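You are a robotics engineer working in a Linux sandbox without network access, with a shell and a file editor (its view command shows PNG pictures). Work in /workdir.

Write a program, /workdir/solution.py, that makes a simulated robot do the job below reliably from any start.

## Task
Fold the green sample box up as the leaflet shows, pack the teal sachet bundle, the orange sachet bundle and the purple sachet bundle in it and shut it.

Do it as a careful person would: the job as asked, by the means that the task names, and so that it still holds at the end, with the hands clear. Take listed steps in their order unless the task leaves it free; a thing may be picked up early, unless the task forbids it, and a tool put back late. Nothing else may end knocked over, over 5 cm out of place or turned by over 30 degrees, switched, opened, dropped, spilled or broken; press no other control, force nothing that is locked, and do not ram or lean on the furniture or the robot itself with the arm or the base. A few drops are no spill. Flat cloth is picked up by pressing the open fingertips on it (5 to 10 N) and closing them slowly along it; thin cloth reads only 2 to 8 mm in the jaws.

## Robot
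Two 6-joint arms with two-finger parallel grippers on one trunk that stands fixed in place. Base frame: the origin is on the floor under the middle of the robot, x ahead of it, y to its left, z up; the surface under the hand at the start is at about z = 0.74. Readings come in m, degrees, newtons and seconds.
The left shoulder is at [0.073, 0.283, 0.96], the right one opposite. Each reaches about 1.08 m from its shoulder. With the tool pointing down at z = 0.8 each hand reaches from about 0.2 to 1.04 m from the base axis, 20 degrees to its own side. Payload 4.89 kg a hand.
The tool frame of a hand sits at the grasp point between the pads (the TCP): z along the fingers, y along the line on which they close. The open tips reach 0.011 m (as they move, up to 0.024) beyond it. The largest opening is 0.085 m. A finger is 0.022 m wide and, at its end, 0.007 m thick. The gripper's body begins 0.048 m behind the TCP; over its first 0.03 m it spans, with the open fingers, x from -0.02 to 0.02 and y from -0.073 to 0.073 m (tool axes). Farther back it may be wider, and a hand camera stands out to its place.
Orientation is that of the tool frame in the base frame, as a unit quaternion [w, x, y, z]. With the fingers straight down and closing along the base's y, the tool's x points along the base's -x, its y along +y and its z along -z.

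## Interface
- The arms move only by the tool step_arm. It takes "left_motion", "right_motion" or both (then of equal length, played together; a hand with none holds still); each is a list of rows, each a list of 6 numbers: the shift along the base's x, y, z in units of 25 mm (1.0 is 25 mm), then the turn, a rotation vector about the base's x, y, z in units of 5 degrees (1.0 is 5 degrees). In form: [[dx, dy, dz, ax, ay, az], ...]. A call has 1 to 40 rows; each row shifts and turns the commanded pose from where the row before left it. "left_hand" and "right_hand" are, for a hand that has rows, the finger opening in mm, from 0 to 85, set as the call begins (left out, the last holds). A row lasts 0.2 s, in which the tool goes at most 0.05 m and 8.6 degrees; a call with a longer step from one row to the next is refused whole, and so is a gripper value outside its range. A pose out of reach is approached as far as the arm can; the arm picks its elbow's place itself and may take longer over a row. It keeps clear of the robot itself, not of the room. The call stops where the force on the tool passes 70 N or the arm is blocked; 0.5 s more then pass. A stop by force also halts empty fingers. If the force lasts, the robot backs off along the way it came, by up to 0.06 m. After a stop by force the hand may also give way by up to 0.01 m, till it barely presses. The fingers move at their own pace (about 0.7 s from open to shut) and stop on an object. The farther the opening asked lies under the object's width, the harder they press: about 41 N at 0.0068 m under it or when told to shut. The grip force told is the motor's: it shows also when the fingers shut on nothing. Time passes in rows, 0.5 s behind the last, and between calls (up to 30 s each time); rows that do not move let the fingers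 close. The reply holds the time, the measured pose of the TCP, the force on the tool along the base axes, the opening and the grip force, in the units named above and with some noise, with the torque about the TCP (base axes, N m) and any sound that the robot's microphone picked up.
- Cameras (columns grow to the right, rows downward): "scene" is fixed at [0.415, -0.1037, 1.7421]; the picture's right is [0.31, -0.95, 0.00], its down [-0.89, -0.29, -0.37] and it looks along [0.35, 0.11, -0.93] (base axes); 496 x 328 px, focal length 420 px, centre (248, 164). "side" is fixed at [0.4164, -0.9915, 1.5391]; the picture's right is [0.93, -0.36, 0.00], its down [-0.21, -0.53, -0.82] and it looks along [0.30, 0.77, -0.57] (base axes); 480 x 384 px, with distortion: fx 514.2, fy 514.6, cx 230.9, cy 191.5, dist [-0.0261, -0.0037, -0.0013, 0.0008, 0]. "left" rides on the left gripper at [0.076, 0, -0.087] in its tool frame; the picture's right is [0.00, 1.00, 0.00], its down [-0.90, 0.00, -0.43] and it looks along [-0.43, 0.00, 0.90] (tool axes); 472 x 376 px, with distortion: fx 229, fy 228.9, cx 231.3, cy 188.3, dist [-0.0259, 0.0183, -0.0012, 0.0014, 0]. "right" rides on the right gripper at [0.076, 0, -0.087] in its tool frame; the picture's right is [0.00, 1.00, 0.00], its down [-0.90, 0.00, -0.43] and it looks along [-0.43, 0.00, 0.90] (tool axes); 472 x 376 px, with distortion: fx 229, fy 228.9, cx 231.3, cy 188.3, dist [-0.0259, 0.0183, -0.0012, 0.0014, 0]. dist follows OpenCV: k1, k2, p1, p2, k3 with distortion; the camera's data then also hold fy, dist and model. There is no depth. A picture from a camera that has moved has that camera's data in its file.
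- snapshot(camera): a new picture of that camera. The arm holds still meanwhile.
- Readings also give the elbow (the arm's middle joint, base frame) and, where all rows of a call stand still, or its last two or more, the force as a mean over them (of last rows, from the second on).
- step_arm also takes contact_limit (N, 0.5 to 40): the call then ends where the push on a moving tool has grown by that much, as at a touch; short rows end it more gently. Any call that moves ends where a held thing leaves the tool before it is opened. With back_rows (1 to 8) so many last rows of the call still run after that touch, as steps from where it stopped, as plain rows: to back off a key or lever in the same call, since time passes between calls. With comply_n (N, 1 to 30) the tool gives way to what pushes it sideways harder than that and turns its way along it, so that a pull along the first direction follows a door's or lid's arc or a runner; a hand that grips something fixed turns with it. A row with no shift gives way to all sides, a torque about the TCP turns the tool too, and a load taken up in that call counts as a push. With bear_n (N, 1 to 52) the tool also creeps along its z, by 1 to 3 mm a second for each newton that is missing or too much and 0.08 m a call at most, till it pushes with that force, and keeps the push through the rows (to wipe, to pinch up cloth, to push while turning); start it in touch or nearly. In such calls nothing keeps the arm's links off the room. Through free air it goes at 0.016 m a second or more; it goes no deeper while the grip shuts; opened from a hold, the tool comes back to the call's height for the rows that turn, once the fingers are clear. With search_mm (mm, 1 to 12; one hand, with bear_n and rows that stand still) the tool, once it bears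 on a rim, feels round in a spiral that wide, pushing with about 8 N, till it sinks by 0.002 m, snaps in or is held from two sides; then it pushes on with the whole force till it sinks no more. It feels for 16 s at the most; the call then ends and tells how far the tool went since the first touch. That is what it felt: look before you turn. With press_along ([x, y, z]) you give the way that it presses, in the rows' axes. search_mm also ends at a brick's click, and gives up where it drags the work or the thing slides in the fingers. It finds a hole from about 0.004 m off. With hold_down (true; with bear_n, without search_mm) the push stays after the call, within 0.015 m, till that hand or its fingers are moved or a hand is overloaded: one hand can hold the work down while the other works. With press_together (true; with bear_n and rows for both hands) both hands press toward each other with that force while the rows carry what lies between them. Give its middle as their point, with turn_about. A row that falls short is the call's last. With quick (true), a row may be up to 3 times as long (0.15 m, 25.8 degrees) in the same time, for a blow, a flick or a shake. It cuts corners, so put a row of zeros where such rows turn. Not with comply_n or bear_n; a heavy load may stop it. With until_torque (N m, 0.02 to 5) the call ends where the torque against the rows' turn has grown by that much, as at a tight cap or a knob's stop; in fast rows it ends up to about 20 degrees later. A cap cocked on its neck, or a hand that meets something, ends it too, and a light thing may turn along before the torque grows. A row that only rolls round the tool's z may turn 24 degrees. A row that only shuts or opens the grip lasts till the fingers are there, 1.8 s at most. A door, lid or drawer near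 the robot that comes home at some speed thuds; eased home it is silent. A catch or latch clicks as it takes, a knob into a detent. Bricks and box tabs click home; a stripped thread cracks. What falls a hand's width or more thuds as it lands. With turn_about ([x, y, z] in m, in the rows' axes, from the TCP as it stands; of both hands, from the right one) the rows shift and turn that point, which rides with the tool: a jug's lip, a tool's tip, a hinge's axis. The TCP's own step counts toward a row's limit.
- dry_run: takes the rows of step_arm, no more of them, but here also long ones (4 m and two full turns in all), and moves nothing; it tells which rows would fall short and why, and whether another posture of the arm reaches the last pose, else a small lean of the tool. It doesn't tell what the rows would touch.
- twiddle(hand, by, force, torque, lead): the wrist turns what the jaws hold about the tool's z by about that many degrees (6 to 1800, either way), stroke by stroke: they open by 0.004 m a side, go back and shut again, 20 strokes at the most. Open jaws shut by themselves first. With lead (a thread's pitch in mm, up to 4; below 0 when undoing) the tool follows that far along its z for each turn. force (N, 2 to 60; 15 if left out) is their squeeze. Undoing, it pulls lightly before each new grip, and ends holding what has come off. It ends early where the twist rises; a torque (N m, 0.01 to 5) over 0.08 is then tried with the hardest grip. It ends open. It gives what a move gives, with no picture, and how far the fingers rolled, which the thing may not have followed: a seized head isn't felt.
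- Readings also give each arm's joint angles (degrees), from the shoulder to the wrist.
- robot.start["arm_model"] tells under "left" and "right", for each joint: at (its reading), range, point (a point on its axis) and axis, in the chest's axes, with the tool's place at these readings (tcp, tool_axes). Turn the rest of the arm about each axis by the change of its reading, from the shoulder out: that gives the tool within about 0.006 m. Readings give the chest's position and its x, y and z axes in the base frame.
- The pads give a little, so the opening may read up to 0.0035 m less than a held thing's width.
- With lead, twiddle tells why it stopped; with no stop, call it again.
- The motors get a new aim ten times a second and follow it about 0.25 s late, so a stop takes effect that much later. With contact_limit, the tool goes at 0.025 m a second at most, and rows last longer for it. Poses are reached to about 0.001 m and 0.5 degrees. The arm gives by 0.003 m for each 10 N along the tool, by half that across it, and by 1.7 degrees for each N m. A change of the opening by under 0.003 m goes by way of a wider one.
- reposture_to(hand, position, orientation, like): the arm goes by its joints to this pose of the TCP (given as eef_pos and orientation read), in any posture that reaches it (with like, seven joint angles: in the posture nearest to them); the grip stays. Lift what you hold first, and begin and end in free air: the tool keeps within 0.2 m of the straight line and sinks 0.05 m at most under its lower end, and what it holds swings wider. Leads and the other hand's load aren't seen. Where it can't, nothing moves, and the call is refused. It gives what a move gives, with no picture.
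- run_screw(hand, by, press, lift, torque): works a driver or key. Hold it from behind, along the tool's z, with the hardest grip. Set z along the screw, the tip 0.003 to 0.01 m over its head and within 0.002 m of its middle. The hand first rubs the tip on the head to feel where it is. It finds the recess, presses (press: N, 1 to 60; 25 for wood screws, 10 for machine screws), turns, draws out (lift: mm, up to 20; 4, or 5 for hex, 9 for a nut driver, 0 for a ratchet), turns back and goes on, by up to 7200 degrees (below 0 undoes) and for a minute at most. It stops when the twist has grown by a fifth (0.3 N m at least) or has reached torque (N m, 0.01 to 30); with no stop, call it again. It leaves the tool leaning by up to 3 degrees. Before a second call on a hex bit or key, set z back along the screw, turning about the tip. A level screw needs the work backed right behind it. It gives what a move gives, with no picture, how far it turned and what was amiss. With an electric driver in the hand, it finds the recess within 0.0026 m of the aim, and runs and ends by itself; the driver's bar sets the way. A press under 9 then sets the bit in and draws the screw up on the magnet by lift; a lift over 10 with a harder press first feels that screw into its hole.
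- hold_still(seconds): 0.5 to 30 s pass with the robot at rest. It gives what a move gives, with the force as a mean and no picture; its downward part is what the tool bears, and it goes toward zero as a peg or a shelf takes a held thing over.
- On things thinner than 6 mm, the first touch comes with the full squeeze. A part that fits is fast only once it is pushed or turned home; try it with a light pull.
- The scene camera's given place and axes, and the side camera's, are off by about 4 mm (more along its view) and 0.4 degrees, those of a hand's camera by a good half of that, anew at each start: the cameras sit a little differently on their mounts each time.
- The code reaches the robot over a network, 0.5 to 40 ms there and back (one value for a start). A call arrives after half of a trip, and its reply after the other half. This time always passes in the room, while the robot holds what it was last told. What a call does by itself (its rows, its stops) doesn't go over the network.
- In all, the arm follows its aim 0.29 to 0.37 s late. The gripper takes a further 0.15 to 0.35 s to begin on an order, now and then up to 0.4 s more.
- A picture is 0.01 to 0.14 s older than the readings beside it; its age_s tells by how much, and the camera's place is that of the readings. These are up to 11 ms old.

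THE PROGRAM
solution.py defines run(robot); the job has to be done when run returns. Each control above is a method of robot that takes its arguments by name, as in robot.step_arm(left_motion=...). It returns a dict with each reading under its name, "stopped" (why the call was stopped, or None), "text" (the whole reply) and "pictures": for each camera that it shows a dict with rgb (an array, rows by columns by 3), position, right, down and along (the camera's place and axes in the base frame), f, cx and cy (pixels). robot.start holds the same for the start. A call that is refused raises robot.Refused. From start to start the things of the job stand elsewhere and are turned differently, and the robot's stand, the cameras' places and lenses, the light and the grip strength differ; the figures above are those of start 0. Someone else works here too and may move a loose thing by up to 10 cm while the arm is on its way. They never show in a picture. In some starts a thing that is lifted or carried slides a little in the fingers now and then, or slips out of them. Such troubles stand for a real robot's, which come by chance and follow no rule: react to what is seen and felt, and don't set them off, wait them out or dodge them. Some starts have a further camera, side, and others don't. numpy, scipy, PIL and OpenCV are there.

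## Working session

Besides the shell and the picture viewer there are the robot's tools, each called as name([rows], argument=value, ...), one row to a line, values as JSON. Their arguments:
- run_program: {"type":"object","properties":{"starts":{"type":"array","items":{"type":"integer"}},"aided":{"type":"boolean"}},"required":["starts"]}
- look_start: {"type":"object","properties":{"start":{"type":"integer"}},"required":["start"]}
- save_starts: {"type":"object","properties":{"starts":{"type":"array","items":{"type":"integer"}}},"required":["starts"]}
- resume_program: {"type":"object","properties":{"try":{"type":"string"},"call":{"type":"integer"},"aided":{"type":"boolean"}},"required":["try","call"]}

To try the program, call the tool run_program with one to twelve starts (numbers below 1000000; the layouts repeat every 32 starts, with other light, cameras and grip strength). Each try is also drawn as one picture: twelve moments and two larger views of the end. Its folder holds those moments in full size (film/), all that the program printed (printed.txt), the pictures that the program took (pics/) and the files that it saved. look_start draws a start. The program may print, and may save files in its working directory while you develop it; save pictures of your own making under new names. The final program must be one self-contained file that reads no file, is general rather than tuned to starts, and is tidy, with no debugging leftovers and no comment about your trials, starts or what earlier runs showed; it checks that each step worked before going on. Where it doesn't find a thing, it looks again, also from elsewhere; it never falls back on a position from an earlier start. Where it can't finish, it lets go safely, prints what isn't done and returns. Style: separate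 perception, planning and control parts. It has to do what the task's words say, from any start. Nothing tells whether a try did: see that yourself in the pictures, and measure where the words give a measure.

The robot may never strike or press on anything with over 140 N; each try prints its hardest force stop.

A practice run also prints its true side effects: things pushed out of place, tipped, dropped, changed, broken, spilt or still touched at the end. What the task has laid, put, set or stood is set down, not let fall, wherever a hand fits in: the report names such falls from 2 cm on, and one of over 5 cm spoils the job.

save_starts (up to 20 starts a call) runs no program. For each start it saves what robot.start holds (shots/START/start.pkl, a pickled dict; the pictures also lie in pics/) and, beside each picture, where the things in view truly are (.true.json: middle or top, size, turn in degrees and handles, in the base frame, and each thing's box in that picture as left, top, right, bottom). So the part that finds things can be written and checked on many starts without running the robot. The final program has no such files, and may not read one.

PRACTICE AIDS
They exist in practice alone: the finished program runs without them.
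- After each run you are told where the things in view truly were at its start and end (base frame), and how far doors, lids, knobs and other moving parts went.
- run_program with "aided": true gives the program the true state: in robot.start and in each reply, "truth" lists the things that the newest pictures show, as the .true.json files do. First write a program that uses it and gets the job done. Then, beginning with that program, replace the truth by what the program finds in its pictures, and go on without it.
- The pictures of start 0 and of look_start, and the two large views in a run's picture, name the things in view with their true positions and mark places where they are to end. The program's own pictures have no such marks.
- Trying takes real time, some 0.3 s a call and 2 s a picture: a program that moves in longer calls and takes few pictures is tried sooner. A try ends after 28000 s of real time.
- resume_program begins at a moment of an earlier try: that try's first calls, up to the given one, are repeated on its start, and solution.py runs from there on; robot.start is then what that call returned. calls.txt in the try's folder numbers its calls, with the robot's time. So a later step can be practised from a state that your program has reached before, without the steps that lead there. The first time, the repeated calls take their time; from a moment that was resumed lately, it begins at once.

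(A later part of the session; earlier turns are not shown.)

View /tmp/a.png

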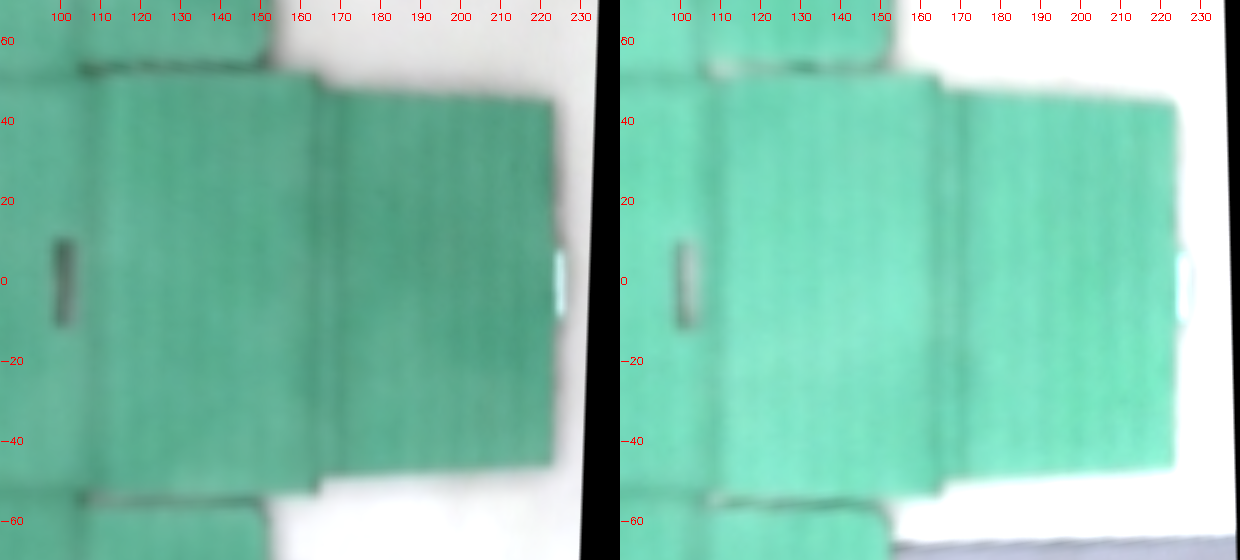

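```bash
cd /workdir; ls; wc -l src/*.py dev/*.py; cat src/a_geometry.py
```

```text
__pycache__
dev
exp.py
lib0.py
pics
runs
shots
solution.py
src
start0
   180 src/a_geometry.py
   299 src/b_perception.py
   123 src/c_control.py
   329 src/d_planning.py
   110 src/e_bench.py
   254 src/f_folding.py
   122 src/g_packing.py
   121 src/h_job.py
    12 dev/build.py
     7 dev/crop.py
    39 dev/dummy.py
   219 dev/mock.py
    26 dev/pt.py
    14 dev/sheet.py
    19 dev/t1.py
    14 dev/t2.py
    25 dev/t3.py
    23 dev/t4.py
    14 dev/t5.py
    10 dev/t6.py
    74 dev/tail.py
    16 dev/vis.py
  2050 total
"""Fold the green sample box, pack the three sachet bundles in it and shut it.

Lengths are in millimetres and angles in degrees; only Hands and Picture see the robot's own units.
The box frame has its origin on the table under the middle of the box's floor, X along the long
side, Y toward the lid and Z up.
"""
import re
from contextlib import suppress
from dataclasses import dataclass, field
from itertools import product

import cv2
import numpy as np
from scipy.optimize import least_squares
from scipy.spatial import cKDTree
from scipy.spatial.transform import Rotation

# ======================================================================================
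# Geometry
# ======================================================================================

X_AXIS, Y_AXIS, Z_AXIS = np.eye(3)
SIDE = {"left": -1, "right": 1}          # sign of X on that side of the box
OTHER = {"left": "right", "right": "left"}


def turn(axis, degrees):
    return cv2.Rodrigues(np.asarray(axis, float) * np.radians(degrees))[0]


def sin(degrees):
    return np.sin(np.radians(degrees))


def cos(degrees):
    return np.cos(np.radians(degrees))


def wrap(degrees, period=360.0):
    return (degrees + period / 2) % period - period / 2


def steps(first, last, size):
    """Evenly spaced values from first to last, at most size apart."""
    return np.linspace(first, last, int(np.ceil(abs(last - first) / size)) + 1)


class Pose:
    """A rigid placement: position p and rotation matrix R."""

    def __init__(self, p=(0, 0, 0), R=np.eye(3)):
        self.p, self.R = np.array(p, float), np.array(R, float)

    def __matmul__(self, other):
        return Pose(self.p + self.R @ other.p, self.R @ other.R)

    def __call__(self, points):
        return np.asarray(points, float) @ self.R.T + self.p

    def inverse(self):
        return Pose(-self.R.T @ self.p, self.R.T)

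    def shifted(self, x=0.0, y=0.0, z=0.0):
        return Pose(self.p + (x, y, z), self.R)

    def along(self, distance):
        """Moved along its own z: for a tool, the way that the fingers point."""
        return Pose(self.p + self.R[:, 2] * distance, self.R)

    @property
    def yaw(self):
        return np.degrees(np.arctan2(self.R[1, 0], self.R[0, 0]))


def lying(x, y, z, yaw):
    return Pose((x, y, z), turn(Z_AXIS, yaw))


def raised(points, z):
    return np.c_[points, np.full(len(points), z)]


def about(point, axis, degrees):
    """The motion that turns things about a line."""
    R = turn(axis, degrees)
    return Pose(np.asarray(point, float) - R @ point, R)


# ======================================================================================
# The things of the job
# ======================================================================================

TABLE_Z = 740.0
CARD = 3.0                                # thickness; the creases lie at half of it
HALF_WIDTH, HALF_DEPTH, WALL = 108.3, 51.5, 55.0
EAR_X, WING_X, LID_LENGTH = 105.0, 97.0, 99.6
COLOURS = ("teal", "orange", "purple")
BUNDLE = np.array([69.0, 52.0, 22.0])
CAMERA_PLACE = np.array([76.0, 0.0, -87.0])   # of a hand camera, in the tool frame


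@dataclass
class Panel:
    parent: str
    pivot: tuple                          # a point of its crease on the flat blank
    axis: tuple                           # folding up is positive about it
    outline: list                         # convex

    def rim(self, spacing):
        """Points along the outline on the flat blank, and the outward direction at each."""
        corners, points, outward = np.array(self.outline, float), [], []
        for first, last in zip(corners, np.roll(corners, -1, axis=0)):
            length = np.linalg.norm(last - first)
            count = max(1, round(length / spacing))
            normal = (last - first)[::-1] * (1, -1) / length
            points += [first + (last - first) * (k + 0.5) / count for k in range(count)]
            outward += [normal * np.sign(normal @ (first - corners.mean(axis=0)))] * count
        return np.array(points), np.array(outward)


def rectangle(x0, x1, y0, y1):
    return [(x0, y0), (x1, y0), (x1, y1), (x0, y1)]


def blank_panels():
    """The panels of the blank, each after its parent."""
    top = HALF_DEPTH + WALL
    panels = {
        "floor": Panel("", (0, 0), (1, 0), rectangle(-HALF_WIDTH, HALF_WIDTH, -HALF_DEPTH, HALF_DEPTH)),
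        "front": Panel("floor", (0, -HALF_DEPTH), (-1, 0), rectangle(-EAR_X, EAR_X, -top, -HALF_DEPTH)),
        "back": Panel("floor", (0, HALF_DEPTH), (1, 0), rectangle(-EAR_X, EAR_X, HALF_DEPTH, top)),
        "lid": Panel("back", (0, top), (1, 0), rectangle(-WING_X, WING_X, top, top + LID_LENGTH)),
        "flap": Panel("lid", (0, top + LID_LENGTH), (1, 0),
                      [(-93, 206.1), (93, 206.1), (93, 236), (87, 250), (73, 256), (-73, 256), (-87, 250), (-93, 236)]),
    }
    for side, s in SIDE.items():
        def add(name, parent, x, outline):
            panels[f"{side} {name}"] = Panel(parent, (s * x, 0), (0, -s), [(s * u, v) for u, v in outline])

        for wall, t in (("front", -1), ("back", 1)):
            add(f"{wall} ear", wall, EAR_X, [(105, t * 55), (152.5, t * 55), (152.5, t * 89.3), (127, t * 104), (105, t * 104)])
        add("outer", "floor", HALF_WIDTH, rectangle(HALF_WIDTH, 163.4, -52.5, 52.5))
        add("top", f"{side} outer", 163.4, rectangle(163.4, 170, -48.5, 48.5))
        add("inner", f"{side} top", 170, [(170, -48.5), (224, -46), (224, 46), (170, 48.5)])
        add("wing", "lid", WING_X, [(97, 109), (112, 114), (125, 126), (135, 139), (144, 152), (144, 185), (97, 200)])
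    return panels


PANELS = blank_panels()
CREASES = [name for name in PANELS if name != "floor"]


def side_creases(side):
    return [f"{side} {part}" for part in ("outer", "top", "inner")]


@dataclass
class Box:
    """Where the box is and how far each crease is folded."""
    pose: Pose
    angles: dict = field(default_factory=lambda: dict.fromkeys(CREASES, 0.0))

    def placements(self):
        """For each panel, the motion from its place on the flat blank to where it is now."""
        placed = {"floor": self.pose}
        for name in CREASES:
            panel = PANELS[name]
            placed[name] = placed[panel.parent] @ about((*panel.pivot, CARD / 2), (*panel.axis, 0), self.angles[name])
        return placed

    def with_angles(self, angles):
        return Box(self.pose, {**self.angles, **angles})


class Unfinished(Exception):
    """The job cannot be carried on; the text tells why."""


class Mishap(Exception):
    """A step went otherwise than planned and has to be looked at."""
```

```bash
cd /workdir; cat src/c_control.py src/e_bench.py
```

```text
# ======================================================================================
# Control
# ======================================================================================

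ROW_UNITS = np.array([25, 25, 25, 5, 5, 5])


def leg(first, last):
    """The shift and the rotation vector that lead from one pose to another."""
    return np.r_[last.p - first.p, Rotation.from_matrix(last.R @ first.R.T).as_rotvec(degrees=True)]


def pairwise(items):
    return zip(items, items[1:])


class Hands:
    """Leads the two tools along paths, which are lists of poses of the TCP in the base frame."""

    def __init__(self, robot):
        self.robot = robot
        self.reply = robot.start
        self.aim = {hand: self.pose(hand) for hand in SIDE}
        self.clicks = 0

    def pose(self, hand):
        w, x, y, z = self.reply[f"{hand}_orientation"]
        return Pose(np.array(self.reply[f"{hand}_eef_pos"]) * 1000, Rotation.from_quat([x, y, z, w]).as_matrix())

    def opening(self, hand):
        return self.reply[f"{hand}_opening"] * 1000

    def holds(self, hand):
        return self.opening(hand) > 0.7 and self.reply[f"{hand}_grasp_force"] > 15

    def force(self, hand):
        return np.array(self.reply.get(f"{hand}_mean force", self.reply[f"{hand}_force"]))

    def _call(self, rows, grips, **options):
        arguments = {f"{hand}_motion": np.asarray(motion, float).tolist() for hand, motion in rows.items()}
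        arguments.update({f"{hand}_hand": float(width) for hand, width in grips.items()})
        self.reply = self.robot.step_arm(**arguments, **options)
        self.clicks += "click" in str(self.reply.get("heard"))
        for hand in rows:
            if self.reply["stopped"] or np.linalg.norm(self.force(hand)) < 2.5:
                self.aim[hand] = self.pose(hand)
        stopped = self.reply["stopped"]
        if "out of reach" in self.reply["text"] or stopped and not re.search("as much as was asked|left the tool", stopped):
            self.aim.update({hand: self.pose(hand) for hand in rows})
            raise Mishap(stopped or "an arm fell short of its pose")
        return stopped

    def follow(self, paths, speed=40.0, swing=8.0, grips=None, carrying=False, **options):
        """Runs paths of equal length together, by at most speed mm and swing degrees a row.

        Returns why the robot stopped on the way, or None. The robot also stops when something
        leaves the fingers, which matters only while a hand is carrying.
        """
        marks = self._spread({hand: self.aim[hand] for hand in paths}, paths, speed, swing)
        self.spare = min(getattr(self, "spare", 999), *(spare_reach(hand, mark[hand]) for mark in marks for hand in paths))  # dev
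        if any(spare_reach(hand, mark[hand]) < 0 for mark in marks for hand in paths):
            raise Mishap("a pose is out of reach")
        while marks:
            batch, marks = marks[:40], marks[40:]
            rows = {hand: [leg(a, b) / ROW_UNITS for a, b in pairwise([self.aim[hand]] + [mark[hand] for mark in batch])]
                    for hand in paths}
            self.aim.update(batch[-1])
            stopped = self._call(rows, grips or {}, **options)
            if stopped and (carrying or "left the tool" not in stopped):
                return stopped
            if stopped:
                marks = batch[int(re.search(r"row (\d+)", stopped)[1]) - 1:] + marks
            if marks:
                marks = self._spread({hand: self.aim[hand] for hand in paths},
                                     {hand: [mark[hand] for mark in marks] for hand in paths}, speed, swing)
        return None

    @staticmethod
    def _spread(last, paths, speed, swing):
        """The poses of the hands at the end of each row."""
        marks = []
        for poses in zip(*paths.values()):
            legs = {hand: leg(last[hand], pose) for hand, pose in zip(paths, poses)}
            longest = max(max(np.linalg.norm(way[:3]) / speed, np.linalg.norm(way[3:]) / swing) for way in legs.values())
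            for part in np.linspace(0, 1, max(1, int(np.ceil(longest - 0.02))) + 1)[1:]:
                marks.append({hand: Pose(last[hand].p + part * way[:3], turn(way[3:], part) @ last[hand].R)
                              for hand, way in legs.items()})
            last = marks[-1]
        return marks

    def move(self, hand, *path, grip=None, **how):
        return self.follow({hand: list(path)}, grips=None if grip is None else {hand: grip}, **how)

    def travel(self, paths, **how):
        """Like follow, through free air: a wrist that has far to turn takes the way that its stops allow."""
        for hand, path in paths.items():
            first, last = self.aim[hand], path[0]
            if abs(wrist_roll(hand, first) - wrist_roll(hand, last)) > 135:
                self.move(hand, Pose((first.p + last.p) / 2, turn(Z_AXIS, -90) @ facing()), swing=8.5)
        return self.follow(paths, speed=48, swing=8.5, **how)

    def grip(self, hand, width, rows=4):
        self._call({hand: np.zeros((rows, 6))}, {hand: width})

    def touch_down(self, hand, pose, beyond=8.0, limit=3.0, **how):
        """Lowers the tool to a pose and a little beyond, till it meets something; returns how far over the pose it is."""
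        self.move(hand, pose.shifted(z=-beyond), speed=3.0, contact_limit=limit, **how)
        return self.pose(hand).p[2] - pose.p[2]

    def reach(self, hand, pose):
        """Presses the tool down to a pose, making up for the way in which the arm gives."""
        self.move(hand, pose, speed=4)
        for _ in range(2):
            self.move(hand, self.aim[hand].shifted(z=min(pose.p[2] - self.pose(hand).p[2], 0)), speed=4, contact_limit=15)

    def hold_down(self, hand, force, grip=None, rows=8):
        """Keeps the tool pushing straight down till that hand is moved again."""
        self._call({hand: np.zeros((rows, 6))}, {} if grip is None else {hand: grip},
                   bear_n=force, hold_down=True, press_along=[0, 0, -1])
        self.aim[hand] = self.pose(hand)

    def wait(self, seconds):
        self.reply = self.robot.hold_still(seconds=seconds)
# ======================================================================================
# The bench: what is known of the things on it, and moves in the box frame
# ======================================================================================

TRIES = 3


class Bench:
    def __init__(self, robot):
        self.hands, self.eyes = Hands(robot), Eyes(robot)
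        self.box, self.table = None, None
        self.bundles = {}                 # poses by colour
        self.locked = set()               # creases that cannot move any more
        self.confirmed = False

    def stand(self):
        """A frame at the box that is square to the robot, however the box is turned."""
        x, y, _ = self.box.pose((0, 25, 0)) if self.box else (760, 0, 0)
        return lying(np.clip(x, 640, 780), np.clip(y, -60, 60), TABLE_Z, -90)

    def withdraw(self, view="lookout"):
        self.hands.travel({hand: [self.stand() @ viewpoint(hand, view)] for hand in SIDE}, grips=dict.fromkeys(SIDE, 85))

    def pictures_from(self, view):
        self.withdraw(view)
        return self.eyes.shoot(*CAMERAS)

    def survey(self):
        """Finds the blank, the bundles and the table, and calibrates the cameras on the blank."""
        for _ in range(TRIES):
            pictures = self.pictures_from("wide")
            self.box = find_blank(pictures)
            for view in ("overview", "oblique", "lookout"):
                pictures += self.pictures_from(view)
            blank = find_blank(pictures[-6:])
            if blank and is_near((self.box or blank).pose, blank.pose, 14, 14, 4):
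                break
        else:
            raise Unfinished("the flat box is not to be seen lying still")
        self.box = self.eyes.calibrate(pictures, blank)
        for colour in COLOURS:
            self.find_bundle(colour, pictures)
        self.table = Table(pictures, self.box, self.bundles)
        self.mark("survey")

    def look(self, expected=()):
        """Withdraws the hands and finds the box, some of whose creases should by now be at the expected angles."""
        supposed = self.box.with_angles(dict(expected))
        bent = [name for name in CREASES if (abs(supposed.angles[name]) > 10 or name in expected) and name not in self.locked]
        for view in ("lookout", "overview", "wide"):
            box = find_box(self.pictures_from(view), supposed, bent, doubtful=expected)
            if box:
                self.box, self.confirmed = box, False
                self.mark("look")
                return
        raise Unfinished("the box is not to be seen")

    def confirm(self):
        """Before the box is first touched after a look, makes sure that it is still there."""
        if not self.confirmed and has_moved(self.eyes.shoot("scene")[0], self.box, self.table):
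            raise Mishap("the box is no longer where it was")
        self.confirmed = True

    def floor_under(self, point):
        x, y, _ = np.abs(self.box.pose.inverse()(point))
        return CARD if x < HALF_WIDTH and y < HALF_DEPTH else 0.0

    def find_bundle(self, colour, pictures=()):
        """Finds a bundle in these pictures or else in new ones, from one view after another."""
        for view in (None, "overview", "wide", "lookout", "oblique"):
            pictures = self.pictures_from(view) if view else pictures
            spot = spot_bundle(pictures, colour) if pictures else None
            if spot is not None:
                fits = [fit_bundle(picture, colour, spot, self.floor_under(spot)) for picture in pictures]
                self.bundles[colour] = max(fits, key=lambda fit: fit[1])[0]
                return
        raise Unfinished(f"the {colour} bundle is not to be seen")

    def inspect_bundles(self, hand, near):
        """Measures, with a hand's camera, the bundles that should be near a point; returns the colours of those seen."""
        picture, seen = self.eyes.shoot(hand)[0], []
        for colour, known in self.bundles.items():
            if np.linalg.norm((known.p - near)[:2]) < 120:
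                pose, quality = fit_bundle(picture, colour, known.p, self.floor_under(known.p))
                self.mark(f"inspect {colour} {quality:.2f}", colour, pose)
                if quality > 0.75:
                    self.bundles[colour] = pose
                    seen.append(colour)
        return seen

    def others(self, colour):
        return [pose for name, pose in self.bundles.items() if name != colour]

    def go(self, hand, *path, **how):
        return self.hands.move(hand, *(self.box.pose @ pose for pose in path), **how)

    def here(self, hand):
        return self.box.pose.inverse() @ self.hands.aim[hand]

    def back_off(self):
        """Sets down whatever is held and draws both hands straight back."""
        for hand in SIDE:
            if self.hands.holds(hand):
                self.hands.touch_down(hand, self.hands.pose(hand), beyond=100)
                self.hands.grip(hand, min(max(self.hands.opening(hand) + 8, 30), 85))
        for hand in SIDE:
            tool = self.hands.pose(hand)
            if tool.p[2] < TABLE_Z + 220:
                clear = tool.along(-70)
                self.hands.move(hand, clear, clear.shifted(x=-20, z=max(TABLE_Z + 170 - clear.p[2], 0)), speed=20)
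```

```bash
cd /workdir; cat src/d_planning.py
```

```text
# ======================================================================================
# Planning: tool poses in the box frame
# ======================================================================================

def arm_plane(hand, pose):
    """From the shoulder to the wrist, and the heading of the arm, when its tool has this pose in the base frame."""
    s = SIDE[hand]
    wrist = pose.p - 242 * pose.R[:, 2] - (60, -420 * s, 960)
    return wrist, np.degrees(np.arctan2(wrist[1], wrist[0]) - s * np.arcsin(134 / np.hypot(*wrist[:2])))


def spare_reach(hand, pose):
    """How much further the arm could stretch."""
    wrist, heading = arm_plane(hand, pose)
    across = np.array([-sin(heading), cos(heading), 0])
    offset = np.cross(pose.R[:, 2], across)
    return 815 - np.linalg.norm(wrist - 134 * SIDE[hand] * across - 100 * offset / np.linalg.norm(offset))


def wrist_roll(hand, pose):
    """About the angle of the arm's last joint, for a tool that points down."""
    return wrap(arm_plane(hand, pose)[1] - pose.yaw + 180)


def tip_length(opening):
    """How far the fingertips reach beyond the TCP."""
    return np.interp(opening, [0, 20, 40, 60, 85], [24, 24, 22.4, 19, 10.9])


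def facing(spin=0.0, lean_x=0.0, lean_y=0.0):
    """A tool that points down and leans toward X and Y. Unspun, it closes along X with its camera toward -Y."""
    up = np.array([np.tan(np.radians(lean_x)), np.tan(np.radians(lean_y)), 1.0])
    lean = Rotation.align_vectors([up], [Z_AXIS])[0].as_matrix()
    return lean @ turn(Z_AXIS, spin) @ np.array([[0, -1, 0], [-1, 0, 0], [0, 0, -1]])


def tips(x, y, z, R, opening=0.0):
    """The tool pose that has the middle between the fingertips at a point."""
    return Pose((x, y, z), R).along(-tip_length(opening))


def pushing(point, normal, R, opening=0.0):
    """The tool pose at which a fingertip touches a surface at a point; normal looks at the finger."""
    toward = -R.T @ normal
    corner = np.array([11 * np.tanh(4 * toward[0]), (opening / 2 + 5) * np.tanh(8 * toward[1]), tip_length(opening) - 4])
    return Pose(np.asarray(point) - R @ corner + 4 * np.linalg.norm(toward[1:]) * np.asarray(normal), R)


def panel_push(name, point, angles, R, opening=0.0):
    """The tool pose that pushes on the outside of a panel, at a point of the flat blank, with creases at these angles."""
    box = Box(Pose())
    box.angles.update(angles)
    placed = box.placements()[name]
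    return pushing(placed((*point, 0)), -placed.R[:, 2], R, opening)


def behind_lid(first, last):
    """Tool poses with which a finger behind the lid turns it and the back wall from one angle to another."""
    return [tips(*about((0, HALF_DEPTH, CARD / 2), X_AXIS, angle)((70, 224, -27)), facing(0, 52)) for angle in steps(first, last, 5)]


def on_back(angle, overhang):
    """The tool pose that bears on the overturned back wall or lid, at a level distance from the crease."""
    return panel_push("back", (20, HALF_DEPTH - overhang / cos(angle)), {"back": angle}, facing(0, np.interp(overhang, [40, 130], [8, 45]), 8))


def flap_pinch(hand, back, lid, flap):
    """The tool pose that has the tuck flap between its pads, coming from beyond its corner."""
    s = SIDE[hand]
    box = Box(Pose())
    box.angles.update(back=back, lid=lid, flap=flap)
    ahead, across = np.array([-s * sin(30), -cos(30), 0]), np.array([s * cos(30), -sin(30), 0])
    return box.placements()["flap"] @ tips(48 * s, 226, CARD / 2, np.c_[across, np.cross(ahead, across), ahead])


def lid_frames(tilt, flap):
    """The placements of the panels when the lid leans forward by tilt from the upright."""
    box = Box(Pose())
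    box.angles.update(back=90, lid=tilt, flap=flap)
    return box.placements()


def flap_press(hand, tilt, flap, opening):
    """The upright open tool with its front fingertip on the flap, on which the tip rolls as the flap turns."""
    rolled = np.interp(tilt + flap, [50, 146], [41, 31])
    touch = lid_frames(tilt, flap)["flap"]((0, PANELS["flap"].pivot[1] + rolled, -3.5))
    return tips(*touch, facing(90 * SIDE[hand]), opening).shifted(y=opening / 2 + 3.5, z=-3.5)


def wedge_grip(hand, tilt, opening=36.0, flap=118.0):
    """The tool that has lid and flap between its fingertips, folded to a wedge."""
    half = (180 - flap) / 2
    ridge = lid_frames(tilt, flap)["lid"]((0, PANELS["flap"].pivot[1], CARD / 2))
    depth = (opening / 2 * cos(half) - CARD / 2) / sin(half)
    return tips(*ridge, facing(90 * SIDE[hand], 0, half - tilt), opening).along(depth)


def lid_press(hand, tilt, lean, opening=36.0):
    """The open tool with the inner edge of its rear fingertip on the lid."""
    R = facing(90 * SIDE[hand], 0, lean)
    touch = lid_frames(tilt, 0)["lid"]((0, PANELS["flap"].pivot[1] - 32, 0))
    return tips(*(touch + opening / 2 * np.array([0, -cos(lean), sin(lean)])), R, opening)


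def front_pinch(hand, angle, x, height=24.0, lean=0.0):
    """The tool pose that has the front wall between its pads."""
    upright = tips(x, -HALF_DEPTH, height, facing(90 * SIDE[hand], lean * SIDE[hand]))
    return about((0, -HALF_DEPTH, CARD / 2), X_AXIS, 90 - angle) @ upright


def side_push(hand, reach, outer, top=0.0):
    """The tool pose that pushes on a side wall, at a distance from the middle of the flat blank."""
    s, creases = SIDE[hand], side_creases(hand)
    R = facing(-90 * s, s * np.interp(top, [30, 90], [50, 35]), -8)
    return panel_push(creases[2], (reach * s, -5), dict(zip(creases, (outer, top, top / 5))), R)


def straddle(s, x, z, lean, opening):
    """The open tool over a side wall, with the inner edge of its outer fingertip at (x, z)."""
    return tips(s * (x - opening / 2 * cos(lean)), 0, z + opening / 2 * sin(lean), facing(0, s * lean), opening)


VIEWS = {                                 # the right camera's place, and its tool's spin and leans
    "overview": ((170, -260, 340), (0, 22, -28)),
    "oblique": ((250, -160, 340), (50, 24, -14)),
    "lookout": ((235, -35, 340), (90, 14, 0)),
    "wide": ((400, -230, 380), (-15, 0, -22)),
}


def viewpoint(hand, view):
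    """The tool pose for one of the views; those of the left hand are mirror images."""
    s = SIDE[hand]
    (x, y, z), (spin, lean_x, lean_y) = VIEWS[view]
    R = facing(s * spin, s * lean_x, lean_y)
    return Pose((s * x, y, z) - R @ CAMERA_PLACE, R)


# ======================================================================================
# Planning: sliding the blank and moving the bundles, in the base frame
# ======================================================================================

BUNDLE_ROOM = 60.0                        # from a bundle's middle to whatever moves past it
HOVER = 70.0                              # of a hand over its grasp, when it looks


def folding_edge(table):
    """The place of the blank at which its front wall juts out over the table's edge."""
    return lying(table.edge + 67, -35, TABLE_Z, -90)


def work_place(table):
    """The place of the box at which both hands reach all round it."""
    return lying(min(table.edge + 78, 738), -35, TABLE_Z, -90)


def is_near(pose, goal, x, y, yaw):
    return bool(np.all(np.abs(leg(pose, goal)[[0, 1, 5]]) < (x, y, yaw)))


@dataclass
class Pocket:
    """An inner corner of the blank's outline into which the shut fingers fit."""
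    point: tuple
    outward: tuple
    spin: float

    def tool(self, gap=0.0, z=0.0):
        return tips(*(np.array(self.point) + gap * np.array(self.outward)), z, facing(self.spin))


def cages(sense):
    """Pairs of pockets in which two fingers have the blank caught and can turn it this way (+1 or -1)."""
    def by_ear(s, t):
        return Pocket((159.5 * s, 63.5 * t), (s, t), 0)

    def by_wing(s):
        return Pocket((127.5 * s, 111), (1.3 * s, 0.45), 90)

    s = -sense
    return [(by_ear(s, 1), by_ear(-s, -1)), (by_wing(s), by_ear(-s, -1)), (by_wing(s), by_wing(-s)),
            (Pocket((-104.5 * s, 211), (-s, 1), 0), by_ear(s, -1))]


BLANK_MIDDLE = np.array([0.0, 45.0, 0.0])
BLANK_RIM = raised(np.vstack([panel.rim(12.0)[0] for panel in PANELS.values()]), 0)
HAND_ROOM = raised([(s * x, y) for s in (-1, 1) for x, y in ((285, -10), (285, 45), (230, 70), (170, 90))]
                   + [(x, 224) for x in (150, 200, 250)], 0)


def blank_route(start, goal, turning_point, swing):
    """Places of the blank: to a turning point, round by swing and on to the goal; straight if there is no such point."""
    first, last = np.r_[start(BLANK_MIDDLE)[:2], start.yaw], np.r_[goal(BLANK_MIDDLE)[:2], start.yaw + swing]
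    corners = [first, last] if turning_point is None else [first, np.r_[turning_point, first[2]], np.r_[turning_point, last[2]], last]
    route = [start]
    for a, b in pairwise(corners):
        for part in steps(0, 1, 12 / max(np.linalg.norm((b - a) * (1, 1, 4)), 1))[1:]:
            x, y, yaw = a + part * (b - a)
            route.append(lying(x, y, TABLE_Z, yaw) @ Pose(-BLANK_MIDDLE))
    return route


@dataclass
class Stroke:
    """A part of a route through which the blank is led with the fingers in one pair of pockets."""
    places: list
    pockets: dict                         # by hand
    overhang: float                       # how far a finger gets beyond the table's edge


def longest_stroke(route, sense, table):
    strokes = []
    for cage in cages(sense):
        pockets = dict(zip(SIDE, sorted(cage, key=lambda pocket: -route[0]((*pocket.point, 0))[1])))
        ahead = route[min(len(route) - 1, 12)]
        for hand, pocket in pockets.items():
            pocket.spin = min(pocket.spin, pocket.spin - 180, key=lambda spin: abs(wrist_roll(hand, ahead @ Pose(R=facing(spin)))))
        stroke, fingers = Stroke([], pockets, 0.0), {hand: pocket.tool() for hand, pocket in pockets.items()}
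        for place in route:
            tools = {hand: place @ finger for hand, finger in fingers.items()}
            overhang = table.edge - min(tool.p[0] for tool in tools.values())
            if overhang > 110 or tools["left"].p[1] - tools["right"].p[1] < 170 or any(
                    spare_reach(hand, tool.shifted(z=40)) < 14 or abs(wrist_roll(hand, tool)) > 160 for hand, tool in tools.items()):
                break
            stroke.places.append(place)
            stroke.overhang = max(stroke.overhang, overhang)
        strokes.append(stroke)
    return max(strokes, key=lambda stroke: len(stroke.places) - stroke.overhang / 30)


def swept(route):
    """A tree of the points that the blank passes on a route and that the hands need at its end."""
    return cKDTree(np.vstack([place(BLANK_RIM) for place in route] + [route[-1](HAND_ROOM)]))


def in_the_way(bundles, points):
    return [colour for colour, pose in bundles.items() if points.query(pose.p)[0] < BUNDLE_ROOM]


def plan_slide(start, table, bundles):
    """The best route of the blank to the table's edge, and its first stroke."""
    goal = folding_edge(table)
    swing = wrap(goal.yaw - start.yaw)
    swings = [swing, swing - 360 * np.sign(swing)] if abs(swing) > 130 else [swing]
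    points = [None, start(BLANK_MIDDLE)[:2]] + list(product(table.edge + np.arange(70, 171, 25), (-130, -60, 0, 60, 130)))
    room = min(14, table.clearance(start(BLANK_RIM)).min() - 1)
    support = min(table.edge + 60, start(BLANK_MIDDLE)[0] - 1)
    options = []
    for swing, point in product(swings, points):
        route = blank_route(start, goal, point, swing)
        if all(table.clearance(place(BLANK_RIM)).min() >= room and place(BLANK_MIDDLE)[0] >= support for place in route):
            options.append((len(route) + 30 * len(in_the_way(bundles, swept(route))), route, 1 if swing > 0 else -1))
    best = np.inf, None, None
    for cost, route, sense in sorted(options, key=lambda option: option[0]):
        strokes, rest = [], route
        while len(rest) > 1 and len(strokes) < 4 and cost < best[0]:
            strokes.append(longest_stroke(rest, sense, table))
            cost += 30 + strokes[-1].overhang / 2
            rest = rest[max(len(strokes[-1].places) - 1, 0):]
        if len(rest) == 1 and cost < best[0]:
            best = cost, route, strokes[0]
    if best[1] is None:
        raise Unfinished("the blank cannot be slid to the table's edge")
    return best[1:]


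@dataclass
class Grasp:
    hand: str
    seat: Pose                            # under the bundle's middle, turned so that the jaws close along its X
    tool: Pose                            # in the frame of the seat
    width: float
    opening: float


def hand_balls(opening):
    """Rows of middle and radius of balls that cover a hand, in its tool frame."""
    jaws = [(0, s * y, z, r) for s in (-1, 1) for y, z, r in ((opening / 2 + 3, 10, 7), (opening / 2 + 9, -20, 10), (50, -62, 22))]
    return np.array(jaws + [(0, 0, -90, 45), (0, 0, -160, 50), (84, 0, -87, 24), (-38, 0, -110, 18)])


def standing_card(box):
    """A tree of points on those parts of the box that stand up from the table."""
    points = []
    for name, placed in box.placements().items():
        rim = raised(PANELS[name].rim(8.0)[0], CARD / 2)
        points += [placed(rim + part * (rim.mean(axis=0) - rim)) for part in (0, 0.25, 0.5, 0.75)]
    points = np.vstack(points)
    return cKDTree(points[points[:, 2] > TABLE_Z + 10])


def plan_grasp(bundle, others, box, for_packing):
    """The best way to take a bundle with the fingertips at half its height, or None."""
    card, grasps = standing_card(box), []
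    spins, leans = ((90, 270), (14, 24)) if for_packing else ((0, 90, 180, 270), (8, 20, 32, 42))
    for hand, spin, lean, play in product(SIDE, spins, leans, (20, 10)):
        width = BUNDLE[1 if spin % 180 else 0]
        grasp = Grasp(hand, bundle @ lying(0, 0, 0, spin), tips(0, 0, 9 + 11 * sin(lean), facing(0, 0, -lean), width),
                      width, min(width + play, 85))
        tool, balls = grasp.seat @ grasp.tool, hand_balls(grasp.opening)
        fingers = tool([(x, s * (grasp.opening / 2 + thick), 20) for x in (-11, 0, 11) for s in (-1, 1) for thick in (0, 9)])
        gaps = [np.max(np.abs(other.inverse()(fingers)[:, :2]) - BUNDLE[:2] / 2, axis=1).min() for other in others]
        gap = min(*gaps, *(card.query(tool(balls[:, :3]))[0] - balls[:, 3]), 8)
        spare, roll = spare_reach(hand, tool.shifted(z=HOVER)), abs(wrist_roll(hand, tool))
        if gap > 0 and spare > 12 and roll < 150:
            grasps.append((3 * gap + 0.4 * min(spare, 50) + play - lean / 2 - roll / 8 - 3 * width - SIDE[hand] * bundle.p[1] / 20, grasp))
    return max(grasps, key=lambda grasp: grasp[0])[1] if grasps else None


def plan_parking(grasp, others, box, table, keep_off):
    """The nearest seat, clear of a tree of points, from which a bundle can later be taken for packing."""
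    spots = MAP_POINTS[::5, ::5].reshape(-1, 3)
    spots = spots[(spots[:, 0] > table.edge + 60) & (table.clearance(spots) > 60) & (keep_off.query(spots)[0] > BUNDLE_ROOM + 16)]
    lengthwise = lying(0, 0, 0, 90 * (grasp.width == BUNDLE[1]))
    for spot in sorted(spots, key=lambda spot: np.linalg.norm(spot - grasp.seat.p)):
        seat = Pose(spot, grasp.seat.R)
        if (all(np.linalg.norm(spot - other.p) > 115 for other in others)
                and spare_reach(grasp.hand, (seat @ grasp.tool).shifted(z=HOVER)) > 20
                and abs(wrist_roll(grasp.hand, seat @ grasp.tool)) < 160
                and plan_grasp(seat.shifted(x=20) @ lengthwise, others, box, for_packing=True)):
            return seat
    raise Unfinished("there is no free place for a bundle")


def way_round(stand, point, z):
    """Places by which a bundle or a hand gets from beside the box to a point without meeting the lid."""
    x, y, _ = stand.inverse()(point)
    beside = np.sign(x) * np.clip(abs(x), 200 if y < 0 else 270, 270)
    return [stand((beside, -15, z))] + ([stand((beside, y, z))] if y > 20 and abs(x) < 270 else [])
```

```bash
cd /workdir; cat src/f_folding.py
```

```text
# ======================================================================================
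# Skills: the box
# ======================================================================================

CREASING = 4.0                            # seconds for which a crease is kept bent, so that it takes a set


def slide(bench, stroke):
    """Leads the flat blank through a stroke, caught between the shut fingers of both hands."""
    hands, first, last = bench.hands, stroke.places[:1], stroke.places[-1:]

    def caged(places, gap, z):
        """Beyond the table's edge, where the card may sag, a finger goes lower."""
        paths = {hand: [place @ pocket.tool(gap, z) for place in places] for hand, pocket in stroke.pockets.items()}
        return {hand: [tool.shifted(z=-np.clip((bench.table.edge - 25 - tool.p[0]) / 6, 0, 6)) for tool in path]
                for hand, path in paths.items()}

    hands.travel(caged(first, 8, 50), grips=dict.fromkeys(SIDE, 0))
    bench.confirm()
    hands.follow(caged(first, 8, 7), speed=20)
    for hand in SIDE:
        if hands.touch_down(hand, caged(first, 8, 0)[hand][0], beyond=3, limit=2) > CARD / 2:
            raise Mishap("a finger came down on the card")
    hands.follow(caged(first, 1, -0.5), speed=4)
    bench.mark("caged")
    hands.follow(caged(stroke.places, 1, -0.5), speed=12, swing=4)
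    bench.box.pose = last[0]
    bench.mark("slid")
    hands.follow(caged(last, 7, 1), speed=8)
    hands.follow(caged(last, 7, 50))


def hold(bench, hand, x, y, R, opening=85, over=100):
    """Pins the card to the table with two fingertips."""
    pose = tips(x, y, CARD, R, opening)
    bench.go(hand, pose.shifted(z=over), grip=opening)
    bench.confirm()
    bench.go(hand, pose.shifted(z=12), speed=20)
    if bench.hands.touch_down(hand, bench.box.pose @ pose) > 9:
        raise Mishap("the fingers did not get down on the card")
    bench.hands.hold_down(hand, 35)


def lift_off(bench, hand):
    bench.go(hand, bench.here(hand).shifted(z=90))


def pinch_front(bench, hand, x, **how):
    pose = front_pinch(hand, bench.box.angles["front"], x, **how)
    bench.go(hand, pose.along(-65), grip=35)
    bench.confirm()
    bench.go(hand, pose, speed=20)
    bench.hands.grip(hand, 0)
    bench.mark(f"pinched {bench.hands.opening(hand):.1f}")
    if not bench.hands.holds(hand):
        raise Mishap("the front wall is not between the fingers")


def let_go(bench, hand):
    bench.hands.grip(hand, 30, 2)
    bench.go(hand, bench.here(hand).along(-70))


def shift_box(bench, goal):
    """Draws the box to a place by its front wall."""
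    hand = "left" if bench.box.pose.p[1] > 0 else "right"
    pinch_front(bench, hand, 0, height=32)
    bench.hands.move(hand, goal @ bench.here(hand), speed=10, swing=4)
    bench.box.pose = goal
    let_go(bench, hand)


def fold_front(bench):
    """Pushes the front wall up from beneath, where it juts out over the table's edge."""
    arc = [panel_push("front", (50, -97), {"front": angle}, facing(0, 8, np.interp(angle, [20, 100], [-48, -28])))
           for angle in steps(-15, 142, 5)]
    bench.go("right", arc[0].shifted(y=-35, z=80), grip=0)
    hold(bench, "left", -35, 8, facing(), over=80)
    bench.go("right", arc[0].shifted(y=-35), arc[0], speed=15)
    bench.go("right", *arc)
    bench.hands.wait(CREASING)
    bench.mark("front bent")
    bench.go("right", *arc[:15:-1], arc[16].shifted(y=-25, z=70))
    lift_off(bench, "left")


def lift_back(bench):
    """Lifts the blank by its front wall to get a finger under the lid, which then raises lid and back wall."""
    R = facing(0, 52)
    bench.go("right", tips(150, 224, 120, R), grip=0)
    pinch_front(bench, "left", -20)
    bench.go("left", front_pinch("left", 70, -20).shifted(z=25), front_pinch("left", 50, -20).shifted(z=80), speed=10, swing=4)
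    bench.mark("lifted")
    bench.go("right", tips(150, 224, 18, R), tips(70, 224, 18, R), speed=20)
    bench.go("left", front_pinch("left", 62, -20).shifted(z=1), speed=10, swing=4)
    bench.mark("set down")
    let_go(bench, "left")
    hold(bench, "left", -20, -10, facing(0, 0, -18))
    bench.mark("held")
    bench.go("right", *behind_lid(13, 108))
    bench.hands.wait(CREASING)
    bench.mark("back up")
    bench.go("right", *behind_lid(108, 40))
    bench.go("right", bench.here("right").shifted(x=150))
    lift_off(bench, "left")


def fold_back(bench):
    """Bends the back wall so far over that it stays upright, with the holding hand out of the lid's way on the side wall."""
    arc = behind_lid(min(bench.box.angles["back"], 80) - 10, 135)
    inward = [on_back(137, overhang) for overhang in (125, 80, 38)]
    bench.go("right", arc[0].shifted(x=150, z=40), grip=0)
    hold(bench, "left", -185, 0, facing(-90, -20), opening=60)
    bench.go("right", arc[0].shifted(x=150), *arc, *inward, speed=25)
    bench.mark("b inward")
    bench.hands.reach("right", bench.box.pose @ on_back(DEPTH, 38))
    bench.hands.wait(CREASING)
    bench.mark(f"b bent {(bench.box.pose.inverse() @ bench.hands.pose('right')).p - on_back(DEPTH, 38).p}")
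    bench.go("right", inward[-1], speed=6)
    bench.go("right", *inward[::-1], *behind_lid(135, 82), speed=25)
    bench.go("right", bench.here("right").shifted(x=130), bench.here("right").shifted(x=150, y=-80, z=60))
    lift_off(bench, "left")


def fold_ears(bench, hand):
    s = SIDE[hand]
    R = facing(90 * s, 35 * s, -12)
    bench.go(hand, tips(230 * s, -40, 140, R), grip=0)
    hold(bench, OTHER[hand], -45 * s, -5, facing())
    for wall, t in (("front", -1), ("back", 1)):
        ear, leaning = f"{hand} {wall} ear", bench.box.angles[wall]
        arc = [panel_push(ear, (141 * s, 76 * t), {wall: np.interp(angle, [0, 60, 135], [leaning, 89, min(leaning, 88) - 5]), ear: angle}, R)
               for angle in steps(min(bench.box.angles[ear], 0) - 18, 140, 8)]
        bench.go(hand, arc[0].shifted(x=55 * s, z=60), arc[0].shifted(x=40 * s), arc[0], speed=25)
        bench.go(hand, *arc)
        bench.hands.wait(CREASING)
        bench.mark(ear)
        bench.go(hand, *arc[:-12:-1], arc[-12].shifted(x=45 * s, z=50))
    bench.go(hand, tips(230 * s, -20, 140, R))
    lift_off(bench, OTHER[hand])


def raise_side(bench, hand):
    """Lifts the box to get a finger under a side wall, stands that up and bends its top over. The box stays held."""
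    s, holder = SIDE[hand], OTHER[hand]
    R, x = facing(-90 * s, 50 * s), -35 * s
    bench.hands.travel({hand: [bench.box.pose @ tips(262 * s, -10, 60, R)]}, grips={hand: 0})
    pinch_front(bench, holder, x)
    bench.go(hand, tips(262 * s, -10, 12, R), speed=20)
    bench.go(holder, front_pinch(holder, min(bench.box.angles["front"], 86) - 10, x).shifted(z=64), speed=10, swing=4)
    bench.go(hand, tips(205 * s, -10, 12, R), speed=20)
    bench.mark("under")
    bench.go(holder, front_pinch(holder, 89, x).shifted(z=-2), speed=10, swing=4)
    over = [side_push(hand, 178, 91, angle) for angle in steps(0, 96, 8)]
    bench.go(hand, *[side_push(hand, 202, angle) for angle in steps(14, 80, 6)])
    bench.mark("raised")
    bench.go(hand, *over, speed=6)
    bench.hands.wait(CREASING - 1)
    bench.mark("top bent")
    bench.go(hand, *over[::-2], tips(155 * s, -10, 55, R), tips(205 * s, -10, 70, R), speed=15)


def lock_side(bench, hand):
    """Squeezes a double wall together and presses it down, so that its tabs take."""
    s = SIDE[hand]
    for _ in range(3):
        bench.go(hand, straddle(s, 110.5, 25, 0, 26), straddle(s, 110.5, 16, 0, 26), grip=26, speed=6)
        bench.mark("down")
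        bench.go(hand, straddle(s, 110, 16, 0, 9.6), grip=0, speed=2.5)
        bench.mark(f"squeezed {bench.hands.opening(hand):.1f}")
        if bench.hands.opening(hand) < 11.5:
            break
    bench.hands.grip(hand, 26, 2)
    bench.go(hand, tips(105 * s, 0, 75, facing(), 26))
    bench.go(hand, tips(104 * s, 0, 68, facing()), grip=0)
    bench.hands.touch_down(hand, bench.box.pose @ tips(104 * s, 0, 60, facing()))
    bench.hands.hold_down(hand, 20)
    bench.mark("seated")
    bench.go(hand, tips(104 * s, 0, 110, facing()))


DEPTH = 157


def fold_side(bench, hand):
    """Folds a side wall up, over the ears and down inside."""
    s = SIDE[hand]
    raise_side(bench, hand)
    bench.go(hand, straddle(s, 190, 45, 48, 46), grip=46)
    bench.go(hand, straddle(s, 147, 54, 48, 46), straddle(s, 128, 53, 48, 46), straddle(s, 110, 45, 48, 46), speed=7)
    bench.mark("over")
    bench.go(hand, *[straddle(s, 110, np.interp(lean, [14, 48], [36, 45]), lean, 46) for lean in steps(48, 14, 4)])
    bench.mark("straddle")
    bench.go(hand, straddle(s, 110, 30, 7, 35), grip=35)
    lock_side(bench, hand)
    let_go(bench, OTHER[hand])


def fold_wing(bench, hand):
    s, holder, wing = SIDE[hand], OTHER[hand], f"{hand} wing"
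    R = facing(90 * s, 35 * s, -8)
    arc = [panel_push(wing, (136 * s, 164), {"back": np.interp(angle, [0, 60, 135], [88, 88, 83]),
                                             "lid": np.interp(angle, [0, 30, 90, 135], [0, 7, 0, -6]), wing: angle}, R)
           for angle in steps(-25, 145, 8)]
    bench.go(hand, arc[0].shifted(x=70 * s, y=-40, z=60), grip=0)
    pinch_front(bench, holder, -45 * s, height=34, lean=20)
    bench.go(hand, arc[0].shifted(x=50 * s), arc[0], speed=25)
    bench.go(hand, *arc)
    bench.hands.wait(CREASING)
    bench.mark(wing)
    bench.go(hand, *arc[:10:-1], arc[10].shifted(x=45 * s, z=30), arc[10].shifted(x=60 * s, y=-50, z=110))
    let_go(bench, holder)


def fold_flap(bench):
    """Bends the tuck flap only so far that it keeps the spring with which it will hold the lid shut."""
    start = flap_pinch("right", *(bench.box.angles[name] for name in ("back", "lid", "flap")))
    bench.go("right", start.along(-70).shifted(z=50), grip=45)
    pinch_front(bench, "left", -45, height=34, lean=20)
    bench.go("right", start.along(-60), start, speed=15)
    bench.hands.grip("right", 0)
    bench.mark(f"flap pinched {bench.hands.opening('right'):.1f}")
    if not bench.hands.holds("right"):
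        raise Mishap("the flap is not between the fingers")
    arc = [flap_pinch("right", 84, np.interp(angle, [0, 60], [0, -8]), angle) for angle in steps(0, 108, 6)]
    bench.go("right", *arc)
    bench.hands.wait(CREASING - 1)
    bench.mark("flap bent")
    bench.go("right", *arc[:9:-1])
    bench.hands.grip("right", 20, 2)
    bench.go("right", bench.here("right").along(-70))
    let_go(bench, "left")


def shut_lid(bench):
    """Folds lid and flap to a wedge between the fingers, leads the flap in behind the front wall and presses the lid home."""
    hand, angles = "right", bench.box.angles
    tilt, flap = angles["lid"] + angles["back"] - 90, angles["flap"]
    path = [flap_press(hand, tilt + (28 - tilt) * t ** 2, flap + (118 - flap) * t, 50) for t in np.linspace(0, 1, 16)]
    bench.go(hand, path[0].shifted(y=-15, z=40), grip=50)
    bench.confirm()
    bench.go(hand, path[0].shifted(z=12), *path, speed=7)
    bench.mark("leaning")
    bench.go(hand, *[wedge_grip(hand, 28)] * 3, grip=36, speed=4)
    bench.mark("wedged")
    bench.go(hand, *[wedge_grip(hand, angle) for angle in steps(28, 68, 3)])
    bench.mark("flap in")
    bench.go(hand, *[lid_press(hand, 68 + 9 * t, -37 + 47 * t) for t in np.linspace(0, 1, 9)])
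    bench.mark("released")
    bench.go(hand, *[lid_press(hand, angle, 10) for angle in steps(77, 91, 2)], speed=3)
    bench.hands.wait(CREASING - 1)
    bench.mark("down")
    bench.go(hand, bench.here(hand).shifted(z=35), speed=6)
    bench.mark("lifted")
```

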